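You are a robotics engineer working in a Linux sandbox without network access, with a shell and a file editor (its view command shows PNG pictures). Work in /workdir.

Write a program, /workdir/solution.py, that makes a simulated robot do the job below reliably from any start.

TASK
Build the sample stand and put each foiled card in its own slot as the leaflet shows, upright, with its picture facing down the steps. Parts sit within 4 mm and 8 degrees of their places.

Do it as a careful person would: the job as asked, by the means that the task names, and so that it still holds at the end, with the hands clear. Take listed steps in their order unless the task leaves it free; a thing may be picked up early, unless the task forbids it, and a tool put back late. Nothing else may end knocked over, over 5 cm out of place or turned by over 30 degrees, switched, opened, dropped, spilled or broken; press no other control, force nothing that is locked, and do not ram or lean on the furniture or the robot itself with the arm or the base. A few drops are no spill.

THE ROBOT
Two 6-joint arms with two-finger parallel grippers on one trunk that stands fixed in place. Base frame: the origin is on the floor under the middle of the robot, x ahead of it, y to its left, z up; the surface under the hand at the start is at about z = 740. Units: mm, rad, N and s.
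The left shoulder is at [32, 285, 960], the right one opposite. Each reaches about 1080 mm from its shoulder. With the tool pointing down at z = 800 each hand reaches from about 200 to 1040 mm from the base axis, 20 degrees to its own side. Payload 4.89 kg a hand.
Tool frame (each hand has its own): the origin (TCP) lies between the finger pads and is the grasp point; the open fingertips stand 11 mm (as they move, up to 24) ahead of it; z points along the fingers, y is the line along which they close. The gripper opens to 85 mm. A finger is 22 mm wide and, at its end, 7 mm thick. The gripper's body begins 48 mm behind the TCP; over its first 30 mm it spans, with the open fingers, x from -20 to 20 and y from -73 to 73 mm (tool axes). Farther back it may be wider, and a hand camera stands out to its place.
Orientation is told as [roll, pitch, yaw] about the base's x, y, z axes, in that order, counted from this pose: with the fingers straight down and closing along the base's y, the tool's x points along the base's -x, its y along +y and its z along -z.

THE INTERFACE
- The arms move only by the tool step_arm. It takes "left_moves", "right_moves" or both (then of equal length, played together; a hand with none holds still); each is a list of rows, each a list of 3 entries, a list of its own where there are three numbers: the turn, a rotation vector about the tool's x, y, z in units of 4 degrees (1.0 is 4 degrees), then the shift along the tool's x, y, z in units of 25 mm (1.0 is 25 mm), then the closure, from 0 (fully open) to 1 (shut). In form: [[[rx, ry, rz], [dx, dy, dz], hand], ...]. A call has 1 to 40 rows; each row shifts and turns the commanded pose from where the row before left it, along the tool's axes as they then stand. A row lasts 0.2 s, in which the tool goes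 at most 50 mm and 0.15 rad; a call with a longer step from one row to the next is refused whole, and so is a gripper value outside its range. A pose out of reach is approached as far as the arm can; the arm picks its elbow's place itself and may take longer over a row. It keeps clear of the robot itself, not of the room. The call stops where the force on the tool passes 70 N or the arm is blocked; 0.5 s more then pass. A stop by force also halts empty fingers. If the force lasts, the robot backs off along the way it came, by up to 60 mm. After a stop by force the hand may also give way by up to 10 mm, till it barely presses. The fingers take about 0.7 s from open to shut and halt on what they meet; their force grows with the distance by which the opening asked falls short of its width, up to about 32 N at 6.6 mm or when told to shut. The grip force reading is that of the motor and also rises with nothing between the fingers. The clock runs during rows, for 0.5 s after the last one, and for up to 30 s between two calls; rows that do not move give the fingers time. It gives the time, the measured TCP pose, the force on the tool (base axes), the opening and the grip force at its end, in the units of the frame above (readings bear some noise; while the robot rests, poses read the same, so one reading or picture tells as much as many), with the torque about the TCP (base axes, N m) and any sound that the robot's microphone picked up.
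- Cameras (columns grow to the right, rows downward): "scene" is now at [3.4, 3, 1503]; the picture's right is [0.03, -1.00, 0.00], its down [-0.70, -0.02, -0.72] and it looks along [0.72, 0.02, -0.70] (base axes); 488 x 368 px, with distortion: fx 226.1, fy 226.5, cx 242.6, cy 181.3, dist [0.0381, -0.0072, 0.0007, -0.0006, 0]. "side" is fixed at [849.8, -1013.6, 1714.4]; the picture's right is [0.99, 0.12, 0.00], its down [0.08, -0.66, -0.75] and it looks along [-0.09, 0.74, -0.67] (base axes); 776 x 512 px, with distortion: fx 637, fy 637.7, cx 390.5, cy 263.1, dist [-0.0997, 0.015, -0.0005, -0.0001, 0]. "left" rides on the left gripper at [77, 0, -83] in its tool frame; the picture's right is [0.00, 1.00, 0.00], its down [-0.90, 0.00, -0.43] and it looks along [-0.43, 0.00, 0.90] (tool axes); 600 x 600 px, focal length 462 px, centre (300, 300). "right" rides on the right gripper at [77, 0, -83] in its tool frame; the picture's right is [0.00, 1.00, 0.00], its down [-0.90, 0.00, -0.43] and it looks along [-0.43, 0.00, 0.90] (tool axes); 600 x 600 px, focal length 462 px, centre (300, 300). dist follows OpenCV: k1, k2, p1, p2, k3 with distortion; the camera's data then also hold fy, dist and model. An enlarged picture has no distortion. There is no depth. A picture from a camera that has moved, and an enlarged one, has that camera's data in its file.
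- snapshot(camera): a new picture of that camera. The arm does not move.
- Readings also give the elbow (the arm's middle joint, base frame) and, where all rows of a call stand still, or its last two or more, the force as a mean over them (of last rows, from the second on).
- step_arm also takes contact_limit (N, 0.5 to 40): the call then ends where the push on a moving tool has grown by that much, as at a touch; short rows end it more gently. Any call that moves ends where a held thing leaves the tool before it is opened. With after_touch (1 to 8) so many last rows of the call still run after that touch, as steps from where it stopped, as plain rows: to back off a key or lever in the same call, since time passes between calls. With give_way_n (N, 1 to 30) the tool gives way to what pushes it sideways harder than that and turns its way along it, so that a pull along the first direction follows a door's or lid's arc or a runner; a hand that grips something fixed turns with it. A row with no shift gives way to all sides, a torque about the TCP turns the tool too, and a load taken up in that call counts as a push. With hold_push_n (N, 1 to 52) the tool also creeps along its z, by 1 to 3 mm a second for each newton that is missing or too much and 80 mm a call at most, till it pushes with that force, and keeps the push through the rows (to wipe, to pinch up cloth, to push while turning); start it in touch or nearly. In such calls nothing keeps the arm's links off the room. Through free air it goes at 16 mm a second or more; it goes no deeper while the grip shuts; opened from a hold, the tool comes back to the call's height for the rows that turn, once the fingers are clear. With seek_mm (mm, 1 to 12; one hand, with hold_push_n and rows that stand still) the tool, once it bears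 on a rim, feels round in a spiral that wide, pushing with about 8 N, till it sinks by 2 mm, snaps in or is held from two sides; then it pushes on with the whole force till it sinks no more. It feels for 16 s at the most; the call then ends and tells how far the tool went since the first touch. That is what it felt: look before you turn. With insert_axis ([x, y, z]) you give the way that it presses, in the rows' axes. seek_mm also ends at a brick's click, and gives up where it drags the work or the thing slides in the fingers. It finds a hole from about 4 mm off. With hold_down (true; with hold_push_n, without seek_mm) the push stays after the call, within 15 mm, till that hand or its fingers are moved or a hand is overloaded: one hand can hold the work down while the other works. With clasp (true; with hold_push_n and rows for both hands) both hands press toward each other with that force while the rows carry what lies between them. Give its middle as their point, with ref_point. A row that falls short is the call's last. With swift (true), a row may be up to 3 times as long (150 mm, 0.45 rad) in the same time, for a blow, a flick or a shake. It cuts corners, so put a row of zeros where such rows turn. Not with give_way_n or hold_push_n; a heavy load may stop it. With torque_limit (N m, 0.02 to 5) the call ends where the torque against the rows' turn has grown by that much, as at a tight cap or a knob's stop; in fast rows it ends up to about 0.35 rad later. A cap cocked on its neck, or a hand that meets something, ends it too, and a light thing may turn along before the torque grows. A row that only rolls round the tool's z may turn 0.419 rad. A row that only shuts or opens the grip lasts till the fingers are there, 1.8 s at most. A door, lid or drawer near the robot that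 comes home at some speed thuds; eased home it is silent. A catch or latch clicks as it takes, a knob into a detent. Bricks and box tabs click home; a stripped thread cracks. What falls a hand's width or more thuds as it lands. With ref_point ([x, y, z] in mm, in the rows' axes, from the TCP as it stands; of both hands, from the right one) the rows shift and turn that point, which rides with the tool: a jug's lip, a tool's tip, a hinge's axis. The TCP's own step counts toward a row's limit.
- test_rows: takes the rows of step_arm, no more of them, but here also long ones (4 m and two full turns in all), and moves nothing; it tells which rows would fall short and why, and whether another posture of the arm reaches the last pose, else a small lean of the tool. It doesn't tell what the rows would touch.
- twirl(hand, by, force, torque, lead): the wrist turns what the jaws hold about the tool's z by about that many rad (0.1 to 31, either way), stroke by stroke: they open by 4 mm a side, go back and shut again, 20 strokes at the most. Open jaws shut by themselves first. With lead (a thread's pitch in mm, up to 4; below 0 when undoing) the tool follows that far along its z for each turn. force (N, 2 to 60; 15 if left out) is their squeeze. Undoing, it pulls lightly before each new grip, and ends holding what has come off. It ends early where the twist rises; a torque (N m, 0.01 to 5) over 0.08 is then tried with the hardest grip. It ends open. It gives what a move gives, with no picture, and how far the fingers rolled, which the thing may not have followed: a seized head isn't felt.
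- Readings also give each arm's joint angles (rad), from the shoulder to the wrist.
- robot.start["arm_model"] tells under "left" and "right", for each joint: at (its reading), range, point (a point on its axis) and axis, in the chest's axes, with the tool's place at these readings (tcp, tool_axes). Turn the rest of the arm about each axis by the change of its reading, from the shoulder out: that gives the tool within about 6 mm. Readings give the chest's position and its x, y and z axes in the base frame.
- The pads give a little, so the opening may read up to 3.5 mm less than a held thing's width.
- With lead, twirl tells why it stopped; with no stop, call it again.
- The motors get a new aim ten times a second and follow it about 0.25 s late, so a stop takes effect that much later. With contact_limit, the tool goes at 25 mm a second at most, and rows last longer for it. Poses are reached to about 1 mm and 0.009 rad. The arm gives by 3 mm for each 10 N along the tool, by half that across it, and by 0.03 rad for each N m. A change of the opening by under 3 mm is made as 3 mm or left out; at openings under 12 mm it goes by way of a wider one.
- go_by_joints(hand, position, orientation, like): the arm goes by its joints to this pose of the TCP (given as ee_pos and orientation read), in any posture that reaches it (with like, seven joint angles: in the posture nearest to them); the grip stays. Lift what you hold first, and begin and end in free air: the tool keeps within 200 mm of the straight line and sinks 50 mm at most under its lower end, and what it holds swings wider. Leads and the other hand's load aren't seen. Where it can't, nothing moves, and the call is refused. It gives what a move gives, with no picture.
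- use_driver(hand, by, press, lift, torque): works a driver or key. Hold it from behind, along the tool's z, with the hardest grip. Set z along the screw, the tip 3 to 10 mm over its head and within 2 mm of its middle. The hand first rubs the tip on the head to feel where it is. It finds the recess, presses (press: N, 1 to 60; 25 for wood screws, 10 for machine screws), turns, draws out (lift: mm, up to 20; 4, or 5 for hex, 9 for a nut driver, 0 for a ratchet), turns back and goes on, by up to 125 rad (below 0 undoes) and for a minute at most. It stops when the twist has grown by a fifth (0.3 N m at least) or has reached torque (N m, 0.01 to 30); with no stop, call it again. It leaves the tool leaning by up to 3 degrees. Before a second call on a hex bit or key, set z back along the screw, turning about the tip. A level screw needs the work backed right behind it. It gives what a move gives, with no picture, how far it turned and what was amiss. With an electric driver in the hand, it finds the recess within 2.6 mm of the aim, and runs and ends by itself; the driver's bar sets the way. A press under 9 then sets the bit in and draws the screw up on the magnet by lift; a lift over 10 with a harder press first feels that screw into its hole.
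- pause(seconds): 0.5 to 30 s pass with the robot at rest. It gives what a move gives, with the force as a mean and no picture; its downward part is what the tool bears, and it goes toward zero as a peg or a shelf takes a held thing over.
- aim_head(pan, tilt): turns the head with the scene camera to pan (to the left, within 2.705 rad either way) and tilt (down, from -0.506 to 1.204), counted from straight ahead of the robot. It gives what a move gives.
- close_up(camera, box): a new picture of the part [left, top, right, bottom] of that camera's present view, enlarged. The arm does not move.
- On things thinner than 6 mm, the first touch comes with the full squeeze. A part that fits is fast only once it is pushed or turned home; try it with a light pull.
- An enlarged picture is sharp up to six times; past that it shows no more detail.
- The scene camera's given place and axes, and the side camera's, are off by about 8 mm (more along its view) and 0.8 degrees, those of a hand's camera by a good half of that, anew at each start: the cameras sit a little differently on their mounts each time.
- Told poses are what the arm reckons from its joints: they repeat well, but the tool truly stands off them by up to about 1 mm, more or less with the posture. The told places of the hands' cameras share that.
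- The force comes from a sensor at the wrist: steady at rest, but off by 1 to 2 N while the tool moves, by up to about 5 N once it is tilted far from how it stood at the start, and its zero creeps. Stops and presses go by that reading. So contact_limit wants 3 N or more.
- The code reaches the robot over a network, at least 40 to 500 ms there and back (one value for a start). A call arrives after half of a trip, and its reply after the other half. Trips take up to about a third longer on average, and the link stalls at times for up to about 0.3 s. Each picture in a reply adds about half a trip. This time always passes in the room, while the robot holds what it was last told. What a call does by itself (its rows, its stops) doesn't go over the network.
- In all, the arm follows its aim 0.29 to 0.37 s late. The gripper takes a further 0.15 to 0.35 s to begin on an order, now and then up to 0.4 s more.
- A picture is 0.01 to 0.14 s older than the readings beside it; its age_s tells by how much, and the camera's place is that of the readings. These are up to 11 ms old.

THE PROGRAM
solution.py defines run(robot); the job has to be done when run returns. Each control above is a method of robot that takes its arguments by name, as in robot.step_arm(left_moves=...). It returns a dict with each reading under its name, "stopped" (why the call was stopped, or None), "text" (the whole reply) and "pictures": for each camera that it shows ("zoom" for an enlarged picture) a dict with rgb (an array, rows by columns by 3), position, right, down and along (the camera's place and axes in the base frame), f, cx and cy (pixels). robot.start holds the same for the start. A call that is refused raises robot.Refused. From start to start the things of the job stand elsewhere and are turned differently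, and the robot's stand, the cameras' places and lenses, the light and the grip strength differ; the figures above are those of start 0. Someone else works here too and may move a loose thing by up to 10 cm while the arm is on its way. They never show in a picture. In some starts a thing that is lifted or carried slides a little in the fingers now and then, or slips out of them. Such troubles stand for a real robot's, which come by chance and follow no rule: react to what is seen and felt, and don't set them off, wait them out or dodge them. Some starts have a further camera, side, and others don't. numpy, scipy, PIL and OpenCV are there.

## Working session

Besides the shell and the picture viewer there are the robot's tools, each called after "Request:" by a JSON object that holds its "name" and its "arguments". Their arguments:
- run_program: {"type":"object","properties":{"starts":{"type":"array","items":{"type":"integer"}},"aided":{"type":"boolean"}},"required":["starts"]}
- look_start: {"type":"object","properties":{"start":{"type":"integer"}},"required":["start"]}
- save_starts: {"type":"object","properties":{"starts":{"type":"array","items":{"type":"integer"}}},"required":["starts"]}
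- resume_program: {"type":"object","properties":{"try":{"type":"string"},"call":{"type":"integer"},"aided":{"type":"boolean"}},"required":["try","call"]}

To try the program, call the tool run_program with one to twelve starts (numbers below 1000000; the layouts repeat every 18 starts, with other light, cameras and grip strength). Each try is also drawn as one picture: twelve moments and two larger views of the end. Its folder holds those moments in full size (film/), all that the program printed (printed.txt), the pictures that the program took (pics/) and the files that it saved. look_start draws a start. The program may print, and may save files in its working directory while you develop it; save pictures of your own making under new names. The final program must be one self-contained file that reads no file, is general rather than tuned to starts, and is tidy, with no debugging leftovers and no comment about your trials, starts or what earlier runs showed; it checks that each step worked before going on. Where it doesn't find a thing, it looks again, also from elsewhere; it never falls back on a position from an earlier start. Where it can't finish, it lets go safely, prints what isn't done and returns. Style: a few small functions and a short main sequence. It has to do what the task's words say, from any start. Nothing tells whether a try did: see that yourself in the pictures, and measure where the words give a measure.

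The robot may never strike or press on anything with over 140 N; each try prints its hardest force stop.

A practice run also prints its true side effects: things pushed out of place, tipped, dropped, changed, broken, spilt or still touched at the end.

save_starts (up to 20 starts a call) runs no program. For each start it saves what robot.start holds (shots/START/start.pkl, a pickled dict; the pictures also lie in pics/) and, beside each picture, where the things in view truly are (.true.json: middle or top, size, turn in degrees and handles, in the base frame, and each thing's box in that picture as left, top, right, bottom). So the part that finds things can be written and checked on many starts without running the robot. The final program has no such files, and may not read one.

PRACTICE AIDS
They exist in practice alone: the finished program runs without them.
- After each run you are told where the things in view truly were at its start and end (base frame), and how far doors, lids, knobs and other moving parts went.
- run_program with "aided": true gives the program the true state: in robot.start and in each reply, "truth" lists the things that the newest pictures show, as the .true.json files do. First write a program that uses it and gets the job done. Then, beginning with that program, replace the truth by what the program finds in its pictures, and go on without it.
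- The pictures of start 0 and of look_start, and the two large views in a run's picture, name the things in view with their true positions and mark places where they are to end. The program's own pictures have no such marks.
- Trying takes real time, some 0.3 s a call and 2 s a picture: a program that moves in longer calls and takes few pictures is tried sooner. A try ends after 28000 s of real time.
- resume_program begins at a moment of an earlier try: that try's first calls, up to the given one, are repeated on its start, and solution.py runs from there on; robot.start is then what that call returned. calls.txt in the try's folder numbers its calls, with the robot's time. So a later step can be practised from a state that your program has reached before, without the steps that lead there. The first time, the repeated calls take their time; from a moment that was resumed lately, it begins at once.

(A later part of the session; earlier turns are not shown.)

View /workdir/runs/030_start3020/film.png

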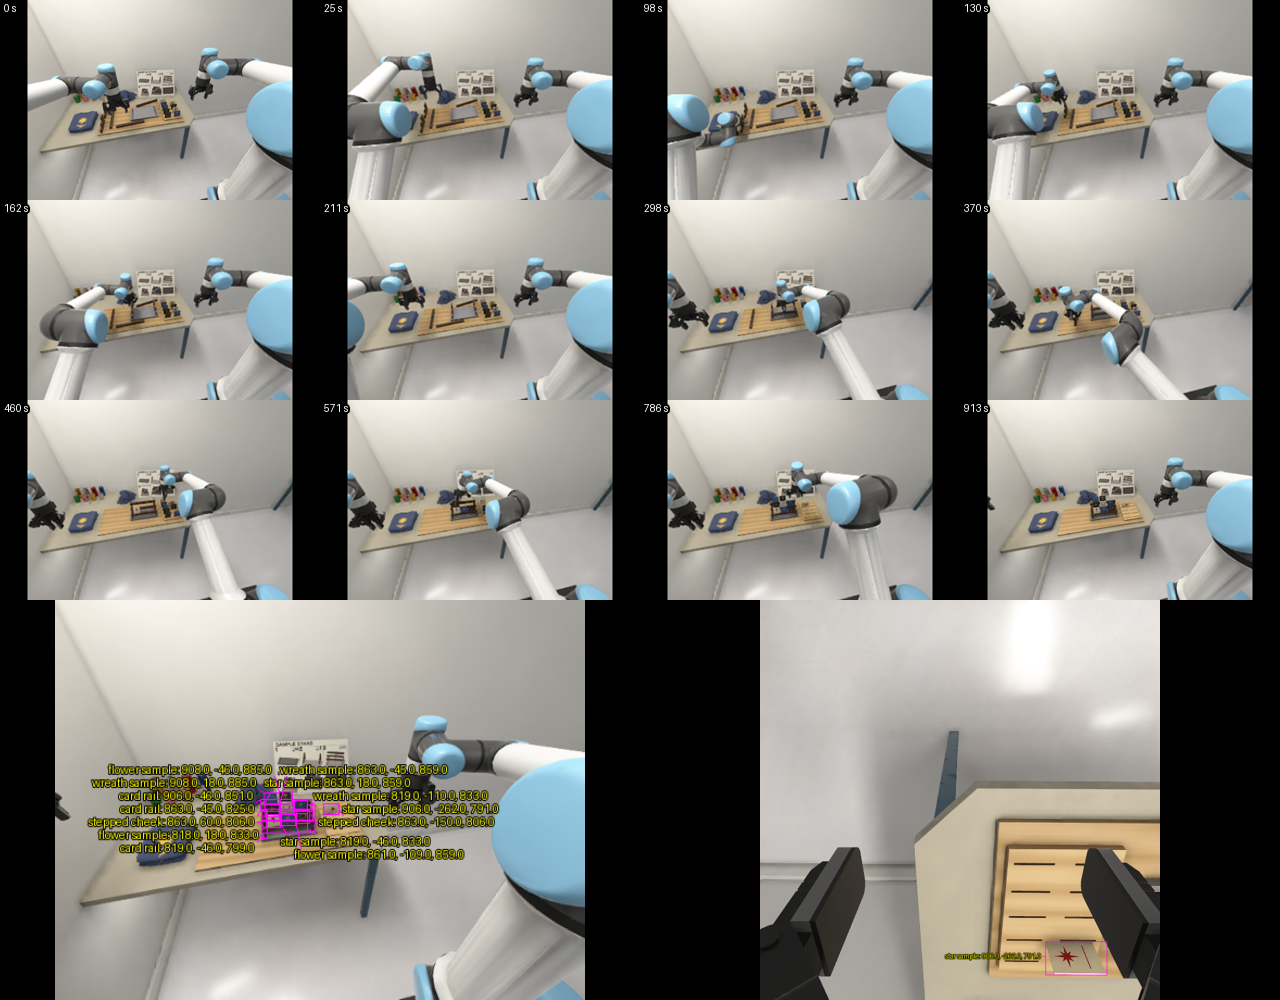

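```bash
cd /workdir && wc core.py && cat core.py | sed -n 1,420p
```

```text
 1422  9429 71733 core.py
"""Builds the stepped sample stand and fills it with the nine foiled cards.

Lengths are in mm, angles in degrees, poses are 4 x 4 matrices. A part's own frame has its origin in
the middle of its underside, x along its length, y across it (the way the fingers close) and z up.
"""
import functools
import itertools
from collections import Counter

import cv2
import numpy as np
from numpy.linalg import inv, norm
from scipy.ndimage import gaussian_filter, gaussian_filter1d, maximum_filter1d, median_filter
from scipy.optimize import linear_sum_assignment
from scipy.spatial import cKDTree
from scipy.spatial.transform import Rotation

# The leaflet's arrangement: rows from the lowest step up, each from left to right as seen from the front.
LEAFLET = ((("cream", "flower"), ("blue", "star"), ("black", "wreath")),
           (("black", "star"), ("cream", "wreath"), ("blue", "flower")),
           (("blue", "wreath"), ("black", "flower"), ("cream", "star")))
TABLE_Z = 740.0
GROOVE, PEG, SLOT = 10.0, 11.0, 12.0     # how deep a cheek, a rail and a card go in
TOUCH = 3.5                              # the force (N) that counts as a touch
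LIFT = 35.0                              # takes a part clear of its socket
STEPS = ((-44, 30), (0, 56), (44, 82))   # a cheek's pegs: place along it, height of the tread
PEG_SPAN, SLOT_PITCH = 105.0, 64.0
RACK_SLOTS = [(x, y) for y in (-222, -308) for x in (-100, -50, 0, 50, 100)]


class Trouble(Exception):
    """A step did not work out."""


# ---------------------------------------------------------------- geometry

def shift(x=0.0, y=0.0, z=0.0):
    pose = np.eye(4)
    pose[:3, 3] = x, y, z
    return pose


def turn(x=0.0, y=0.0, z=0.0):
    pose = np.eye(4)
    pose[:3, :3] = Rotation.from_rotvec([x, y, z], degrees=True).as_matrix()
    return pose


def apply(pose, points):
    return np.asarray(points, float) @ pose[:3, :3].T + pose[:3, 3]


def spin_of(pose):
    return Rotation.from_matrix(pose[:3, :3]).as_rotvec(degrees=True)


def heading(direction):
    return np.degrees(np.arctan2(direction[1], direction[0]))


def frame(origin, y, z):
    """A pose from its origin, the direction of its y axis and roughly that of its z axis."""
    axes = np.array([np.cross(y, z), y, np.cross(np.cross(y, z), y)])
    pose = shift(*origin)
    pose[:3, :3] = axes.T / norm(axes, axis=1)
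    return pose


def apart(a, b):
    """Distance and angle between two poses."""
    return norm(a[:3, 3] - b[:3, 3]), norm(spin_of(inv(a) @ b))


def solids(placed):
    """Centres, axes and half sizes of the boxes in a list of (pose, boxes)."""
    return (np.vstack([apply(pose, boxes.mean(1)) for pose, boxes in placed]),
            np.vstack([np.tile(pose[:3, :3].T, (len(boxes), 1, 1)) for pose, boxes in placed]),
            np.vstack([(boxes[:, 1] - boxes[:, 0]) / 2 for _, boxes in placed]))


def gap(first, second):
    """A lower bound of the distance between two sets of solids, by separating axes."""
    (centre_a, axes_a, half_a), (centre_b, axes_b, half_b) = first, second
    a, b = np.broadcast_arrays(axes_a[:, None], axes_b[None])
    axes = np.concatenate([a, b, np.cross(a[:, :, :, None], b[:, :, None]).reshape(*a.shape[:2], 9, 3) + 1e-9], 2)
    axes /= norm(axes, axis=3, keepdims=True)
    spans = (abs(axes @ a.swapaxes(2, 3)) @ half_a[:, None, :, None]
             + abs(axes @ b.swapaxes(2, 3)) @ half_b[None, :, :, None])
    return (abs(axes @ (centre_b[None] - centre_a[:, None])[..., None]) - spans).max(2).min()


def entries(eye, rays, blockers):
    """For each solid and each ray from the eye, after how many of its lengths the ray enters; infinite if never."""
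    result = []
    for centre, axes, half in zip(*blockers):
        origin, ray = axes @ (eye - centre), axes @ rays.T + 1e-9
        near, far = (0.05 - half - origin)[:, None] / ray, (half - 0.05 - origin)[:, None] / ray
        enter, leave = np.minimum(near, far).max(0), np.maximum(near, far).min(0)
        result.append(np.where((enter < leave) & (leave > 0), enter, np.inf))
    return np.array(result)


def hidden(points, eye, blockers):
    """Which of the points lie behind one of the solids, seen from the eye."""
    return entries(eye, points - eye, blockers).min(0) < 1


# ---------------------------------------------------------------- models of the parts and the gripper

def box(x, y, length, width, bottom, top):
    return (x - length / 2, y - width / 2, bottom), (x + length / 2, y + width / 2, top)


def loop(corners):
    return list(zip(corners, corners[1:] + corners[:1]))


def rectangle(x, y, length, width, z):
    return loop([(x + i * length / 2, y + j * width / 2, z) for i, j in ((-1, -1), (1, -1), (1, 1), (-1, 1))])


def circle(x, radius, z):
    return loop([(x + radius * np.cos(a), radius * np.sin(a), z) for a in np.arange(10) * np.pi / 5])


def prism(profile, width):
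    near, far = ([(x, y, z) for x, z in profile] for y in (-width / 2, width / 2))
    return loop(near) + loop(far) + list(zip(near, far))


def block(length, width, height):
    return prism([(-length / 2, 0), (length / 2, 0), (length / 2, height), (-length / 2, height)], width)


class Shape:
    """Boxes that fill a thing, and points along its edges with the edges' directions."""

    def __init__(self, name, boxes, edges, spacing=2.5):
        self.name, self.boxes = name, np.array(boxes, float)
        self.size = np.ptp(self.boxes.reshape(-1, 3), axis=0)
        self.middle = np.array([0, 0, self.size[2] / 2])
        points, tangents = [], []
        for a, b in np.array(edges, float):
            count = max(2, round(norm(b - a) / spacing))
            points += [a + (b - a) * (i + 1) / (count + 1) for i in range(count)]
            tangents += [(b - a) / norm(b - a)] * count
        self.points, self.tangents = np.array(points), np.array(tangents)

    def filling(self, spacing=9):
        """A grid of points inside the shape, counted from its middle."""
        counts = np.maximum(np.rint(self.size / spacing), 1).astype(int)
        points = ((np.indices(counts).reshape(3, -1).T + 0.5) / counts - 0.5) * self.size
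        inside = abs((points + self.middle)[:, None] - self.boxes.mean(1)) < np.ptp(self.boxes, axis=1) / 2
        return points[inside.all(2).any(1)]


BOARD = Shape("board", [box(0, 0, 320, 720, 0, 12), box(0, -265, 250, 160, 12, 24)],
              rectangle(0, 0, 320, 720, 12), 8)
PLINTH = Shape("plinth", [box(0, 0, 156, 250, 0, 18)],
               block(156, 250, 18) + [e for y in (-PEG_SPAN, PEG_SPAN) for e in rectangle(0, y, 133.5, 13.5, 18)], 4)
CHEEK = Shape("cheek", [box(x / 2 + 22, 0, 88 - x, 12, 0, z) for x, z in STEPS]
              + [box(x, 0, 7, 7, z, z + 11) for x, z in STEPS],
              prism([(-66, 0), (66, 0), (66, 82), (22, 82), (22, 56), (-22, 56), (-22, 30), (-66, 30)], 12))
RAIL = Shape("rail", [box(0, 0, 234, 20, 0, 18)],
             block(234, 20, 18) + circle(-PEG_SPAN, 3.85, 18) + circle(PEG_SPAN, 3.85, 18)
             + [e for i in (-1, 0, 1) for e in rectangle(i * SLOT_PITCH, 0, 56.2, 3.3, 18)])
CARD = Shape("card", [box(0, 0, 55, 2, 0, 75)],
             block(55, 2, 75) + [((-20, 1, z), (20, 1, z)) for z in (18.6, 20.8)])   # with the foiled underline
OPEN_PADS = Shape("pads", [box(0, 0, 1, 1, -70, -69)],
                  [((11.5, s * y, -22), (11.5, s * y, 4)) for s in (-1, 1) for y in (44.15, 49.25)]
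                  + [((-5.5, s * 42.6, 9.75), (6.5, s * 42.6, 9.75)) for s in (-1, 1)], 0.6)
TABLE = np.array([box(1000, 0, 1000, 2000, TABLE_Z - 50, TABLE_Z)])
DEPTH = {CHEEK: GROOVE, RAIL: PEG, CARD: SLOT}
SAG = {CHEEK: 12, RAIL: 0, CARD: 30}   # room for a carried part to slide down in the fingers
APPROACH = {CHEEK: 64, RAIL: 24, CARD: 62}   # how far the fingers back off to be clear of a part
SEEN = {CHEEK: 0.5, RAIL: 0.62, CARD: 0.38}   # the least share of its edges by which a part counts as seen
SEEN_HELD = {CHEEK: 0.35, RAIL: 0.6, CARD: 0.45}
FLIPS = {CARD: [turn(), turn(z=180), turn(y=180), turn(x=180)], RAIL: [turn(x=a) for a in (0, 90, 180, 270)]}
PLACES = ([(CHEEK, side) for side in (-1, 1)] + [(RAIL, step) for step in range(3)]
          + [(CARD, step, slot) for step in range(3) for slot in range(3)])
DOWN = turn(y=180)
HAND_CAMERA = shift(77, 0, -83) @ turn(y=-25.5) @ turn(z=90)


def fingertip(opening):
    """How far the fingertips stand ahead of the TCP."""
    return np.sqrt(57.5 ** 2 - (opening / 2 - 5.6) ** 2) - 33.5


def gripper_boxes(opening):
    """The gripper in its tool frame: exact pads, and the rest with a margin."""
    tip, inner = fingertip(opening), opening / 2
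    boxes = [box(0, 0, 84, 84, -260, -72), box(0, 0, 44, 138 + opening / 6, -100, -46),
             box(70, 0, 66, 34, -125, -76), box(-50, 0, 30, 40, -140, -90)]
    for side in (-1, 1):
        boxes += [box(0, side * (inner + 3.5), 22, 7, tip - 36, tip),
                  box(0, side * (inner + 10), 18, 8, tip - 36, tip - 10),
                  box(0, side * (inner + 11), 40, 20, tip - 50, tip - 35),
                  box(0, side * (inner + 21), 44, 36, -50, tip - 45)]
    return np.array(boxes)


def gripper(*openings):
    """The gripper at these openings as a load: a list of (pose in the tool frame, boxes)."""
    return [(np.eye(4), gripper_boxes(opening)) for opening in set(openings)]


class Thing:
    """A part or a camera's mount. While a hand holds it, its pose counts in that hand's tool frame."""

    def __init__(self, shape, pose, holder=None):
        self.shape, self.pose, self.holder = shape, pose, holder
        self.pivot = np.eye(4)     # the frame in which it is likely to move
        self.label = None          # a card's colour and motif
        self.origin = pose         # where it was picked up
        self.grasped = None        # how it lay in the fingers then

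    def moved(self, pose, change):
        return pose @ self.pivot @ change @ inv(self.pivot)

    def world(self, view=None):
        if self.holder is None:
            return self.pose
        return (view.tools[self.holder] if view else self.holder.pose) @ self.pose


# ---------------------------------------------------------------- pictures

class View:
    """A picture, the camera that took it, and how the hands stood."""

    def __init__(self, picture, base, mount, hands):
        self.rgb = picture["rgb"][..., :3].astype(np.float32)
        self.image = 16 * np.sqrt(self.rgb + 5)
        self.focal, self.centre = picture["f"], np.array([picture["cx"], picture["cy"]]) - 0.5
        self.base, self.mount = base, mount
        self.outdated = None   # a thing that may have shifted since
        self.tools = {hand: hand.pose for hand in hands}
        self.grippers = [(hand.pose, gripper_boxes(hand.opening)) for hand in hands]

    @property
    def camera(self):
        return self.base @ self.mount.pose

    def project(self, points):
        local = apply(inv(self.camera), points)
        return local[..., :2] / np.maximum(local[..., 2:], 1) * self.focal + self.centre

    def contains(self, pixels, margin=3):
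        return ((pixels > margin) & (pixels < np.array(self.rgb.shape[1::-1]) - 1 - margin)).all(-1)

    def rays(self):
        """The lines of sight through every third pixel of every third row, in the base frame."""
        rows, columns = np.mgrid[1:self.rgb.shape[0]:3, 1:self.rgb.shape[1]:3]
        flat = (np.dstack([columns, rows]) - self.centre) / self.focal
        return np.dstack([flat, np.ones(rows.shape)]) @ self.camera[:3, :3].T

    def blockers(self, things):
        """Whatever may hide an edge; the box round the camera itself does not."""
        own = [(pose, boxes[~((abs(apply(inv(pose), self.camera[:3, 3]) - boxes.mean(1))
                               < np.ptp(boxes, axis=1) / 2 + 8).all(1))]) for pose, boxes in self.grippers]
        return solids([(t.world(self), t.shape.boxes) for t in things] + own)


def sample(image, pixels):
    pixels = np.clip(pixels, -9, 9999).astype(np.float32)
    return cv2.remap(image, pixels[..., 0], pixels[..., 1], cv2.INTER_LINEAR)


def edge_lines(view, thing, chosen=slice(None)):
    """Where a thing's edge points should be in a view: in space, in pixels, and the normals there."""
    pose, shape = thing.world(view), thing.shape
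    points = apply(pose, shape.points[chosen])
    pixels = view.project(points)
    along = view.project(points + 0.1 * shape.tangents[chosen] @ pose[:3, :3].T) - pixels
    return points, pixels, along[:, ::-1] * (1, -1) / (norm(along, axis=1, keepdims=True) + 1e-9)


def clear_edges(view, things):
    """For each thing, its edge points that are in sight and not crowded by another edge; of a card, the outline counts."""
    points, pixels, normals = (np.vstack(part) for part in zip(*(edge_lines(view, t) for t in things)))
    owner = np.repeat(np.arange(len(things)), [len(t.shape.points) for t in things])
    pads, card, stale = np.array([(t.shape is OPEN_PADS, t.shape is CARD, t is view.outdated) for t in things])[owner].T
    good = view.contains(pixels) & ~stale
    good[good] = pads[good] | ~hidden(points[good], view.camera[:3, 3], view.blockers(things))
    middles = view.project([apply(t.world(view), t.shape.boxes[0].mean(0)) for t in things])
    outward = abs(((pixels - middles[owner]) * normals).sum(1))
    pairs = np.flatnonzero(good)[cKDTree(pixels[good]).query_pairs(8, output_type="ndarray")]
    i, j = np.vstack([pairs, pairs[:, ::-1]]).T
    across = abs(((pixels[i] - pixels[j]) * normals[i]).sum(1))
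    crowded = (abs((normals[i] * normals[j]).sum(1)) > 0.97) & (across > 0.9) & (across < 2.8)
    good[i[crowded & ~(card[i] & (owner[i] == owner[j]) & (outward[i] > outward[j]))]] = False
    return {thing: np.flatnonzero(good[owner == k]) for k, thing in enumerate(things)}


def rarity(normals):
    """Weights for edge points that give each direction of edge about the same say."""
    return 1 / (15 + (abs(normals @ normals.T) > 0.85).sum(1))


def best_slide(strength, offsets, normals, reach):
    """How far each edge moves under the shift in the picture that lays the most edges on strong ones."""
    answer = maximum_filter1d(strength / (strength + 8), 3 + 2 * int(reach / 8), axis=1)
    steps = np.linspace(-reach, reach, 2 * int(min(reach, 20)) + 3)
    slides = np.array([s for s in itertools.product(steps, steps) if np.hypot(*s) <= reach])
    columns = np.rint((slides @ normals.T - offsets[0]) / (offsets[1] - offsets[0])).astype(int)
    scores = answer[np.arange(len(normals)), columns] @ rarity(normals) * (1 - 0.12 * norm(slides, axis=1) / reach)
    return normals @ slides[scores.argmax()]


def match_edges(view, thing, chosen, reach):
    """The picture's edges within reach (mm) of the model's: which points have one, where, its normal and strength."""
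    points, pixels, normals = edge_lines(view, thing, chosen)
    reach = max(reach * view.focal / np.median(norm(points - view.camera[:3, 3], axis=1)), 1.0)
    offsets = np.arange(-np.ceil(reach) - 5, np.ceil(reach) + 5.1, 0.5)
    across = pixels[:, None] + normals[:, None] * offsets[:, None]
    profile = sum(sample(view.image, across + k * normals[:, None, ::-1] * (1, -1)) for k in (-1, 0, 1)) / 3
    strength = 2 * norm(gaussian_filter1d(profile, 1.3, axis=1, order=1), axis=2) * view.contains(across)
    expected = best_slide(strength, offsets, normals, reach) if reach > 2.5 else np.zeros(len(pixels))
    left, peak, right = strength[:, :-2], strength[:, 1:-1], strength[:, 2:]
    gate = max(1.5, reach / 5)
    worth = peak * np.exp(-0.5 * ((offsets[1:-1] - expected[:, None]) / gate) ** 2)
    worth *= (peak >= left) & (peak > right) & (left * right > 0)
    pick = np.arange(len(pixels)), worth.argmax(1)
    bend = np.minimum(left[pick] - 2 * peak[pick] + right[pick], -1e-6)
    found = offsets[1:-1][pick[1]] + 0.25 * (left[pick] - right[pick]) / bend
    good = worth[pick] > 2.5
    return chosen[good], (pixels + normals * found[:, None])[good], normals[good], peak[pick][good], gate


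def edge_terms(view, thing, match, loose):
    """The misses of matched edges in pixels, and how they change as each of the loose things moves."""
    chosen, found, normals = match[:3]
    to_camera = inv(view.camera) @ thing.world(view)
    local = apply(to_camera, thing.shape.points[chosen])
    flat = local[:, :2] / local[:, 2:]
    misses = ((flat * view.focal + view.centre - found) * normals).sum(1)
    slope = np.c_[normals, -(normals * flat).sum(1)] * view.focal / local[:, 2:]
    changes = np.zeros((len(chosen), len(loose), 6))
    for k, item in enumerate(loose):
        if item is thing:
            own, arms = slope @ (to_camera @ thing.pivot)[:3, :3], apply(inv(thing.pivot), thing.shape.points[chosen])
            changes[:, k] = np.c_[own, np.radians(np.cross(arms, own))]
        elif item is view.mount:
            changes[:, k] = -np.c_[slope, np.radians(np.cross(local, slope))]
    return misses, changes.reshape(len(chosen), 6 * len(loose))


def fit(views, things, loose, anchors=(), reaches=(4, 1.5, 0)):
    """Moves the loose things and mounts until the models' edges lie on those in the views.

    loose gives each one's doubt along and about its own axes; anchors are matched but stay as they are.
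    Returns for each matched thing the share of its visible edges that the views bear out.
    """
    stiffness = np.concatenate(list(loose.values())) ** -2.0
    first, state = [item.pose for item in loose], np.zeros(len(stiffness))
    matched = [item for item in (*loose, *anchors) if item.shape]
    for reach in reaches:
        sight = {view: clear_edges(view, things) for view in views}
        matches = [(view, t, match_edges(view, t, sight[view][t], reach))
                   for view in views for t in matched if len(sight[view][t]) > 8]
        for slack in (4, 2, 1, 1, 1):
            normal, pull = np.diag(stiffness), stiffness * state
            for view, thing, match in matches:
                misses, changes = edge_terms(view, thing, match, loose)
                weights = 0.5 / (1 + (misses / (slack * match[4] / 3)) ** 2)
                normal, pull = normal + changes.T * weights @ changes, pull + changes.T @ (weights * misses)
            state = state - np.linalg.solve(normal, pull)
            for item, pose, change in zip(loose, first, state.reshape(-1, 6)):
                item.pose = item.moved(pose, shift(*change[:3]) @ turn(*change[3:]))
    hits, totals = dict.fromkeys(matched, 0), dict.fromkeys(matched, 0)
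    for view, thing, match in matches:
        chosen = sight[view][thing]
        weights = rarity(edge_lines(view, thing, chosen)[2])
        borne_out = (abs(edge_terms(view, thing, match, loose)[0]) < 1) * np.clip(match[3] / 6 - 0.5, 0, 1)
        hits[thing] += weights[np.isin(chosen, match[0])] @ borne_out
        totals[thing] += weights.sum()
    return {t: hits[t] / max(0.8, totals[t]) for t in matched}


def around(step):
    return [shift(x, y) for x in (0, -step, step) for y in (0, -step, step)]


def search(views, things, loose, changes, reaches=(8, 3, 1.5, 0)):
    """Fits once for each change to the first loose thing's starting pose; keeps the best fit and returns its share."""
    thing, first, results = next(iter(loose)), [item.pose for item in loose], []
    for change in changes:
        thing.pose = thing.moved(first[0], change)
        share = fit(views, things, loose, reaches=reaches)[thing]
        results.append((share - 0.03 * bool(results), [item.pose for item in loose]))
        for item, pose in zip(loose, first):
            item.pose = pose
    share, poses = max(results, key=lambda result: result[0])
    for item, pose in zip(loose, poses):
        item.pose = pose
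    return share


# ---------------------------------------------------------------- finding things

CHANCE = np.random.default_rng(0)
CELL = 2.0
GRID = np.stack(np.meshgrid(np.arange(480, 1160, CELL), np.arange(-560, 560, CELL), indexing="ij"), -1)


def warmth(rgb):
    return (rgb[..., 0] - rgb[..., 2]) / (rgb[..., 0] + rgb[..., 2] + 1)


def slab(mask, shape, z):
    """A slab of that shape, laid where the mask best fills its rim and leaves its surroundings free."""
    size, found = mask.shape[::-1], []
    for yaw in np.arange(-45, 45, 1.5):
        warp = cv2.getRotationMatrix2D((size[0] / 2, size[1] / 2), yaw, 1)
        turned = cv2.warpAffine(mask.astype(np.float32), warp, size, flags=cv2.WARP_INVERSE_MAP)
        inner, edge, outer = (cv2.boxFilter(turned, -1, np.rint((shape.size[1::-1] + rim) / CELL).astype(int) | 1,
                                            normalize=False) for rim in (-40, 0, 40))
        _, score, _, at = cv2.minMaxLoc((2 * edge - inner - outer) * CELL ** 2 / (40 * shape.size[:2].sum()))
        found.append((score, yaw, (warp @ (*at, 1))[::-1] * CELL + GRID[0, 0]))
```

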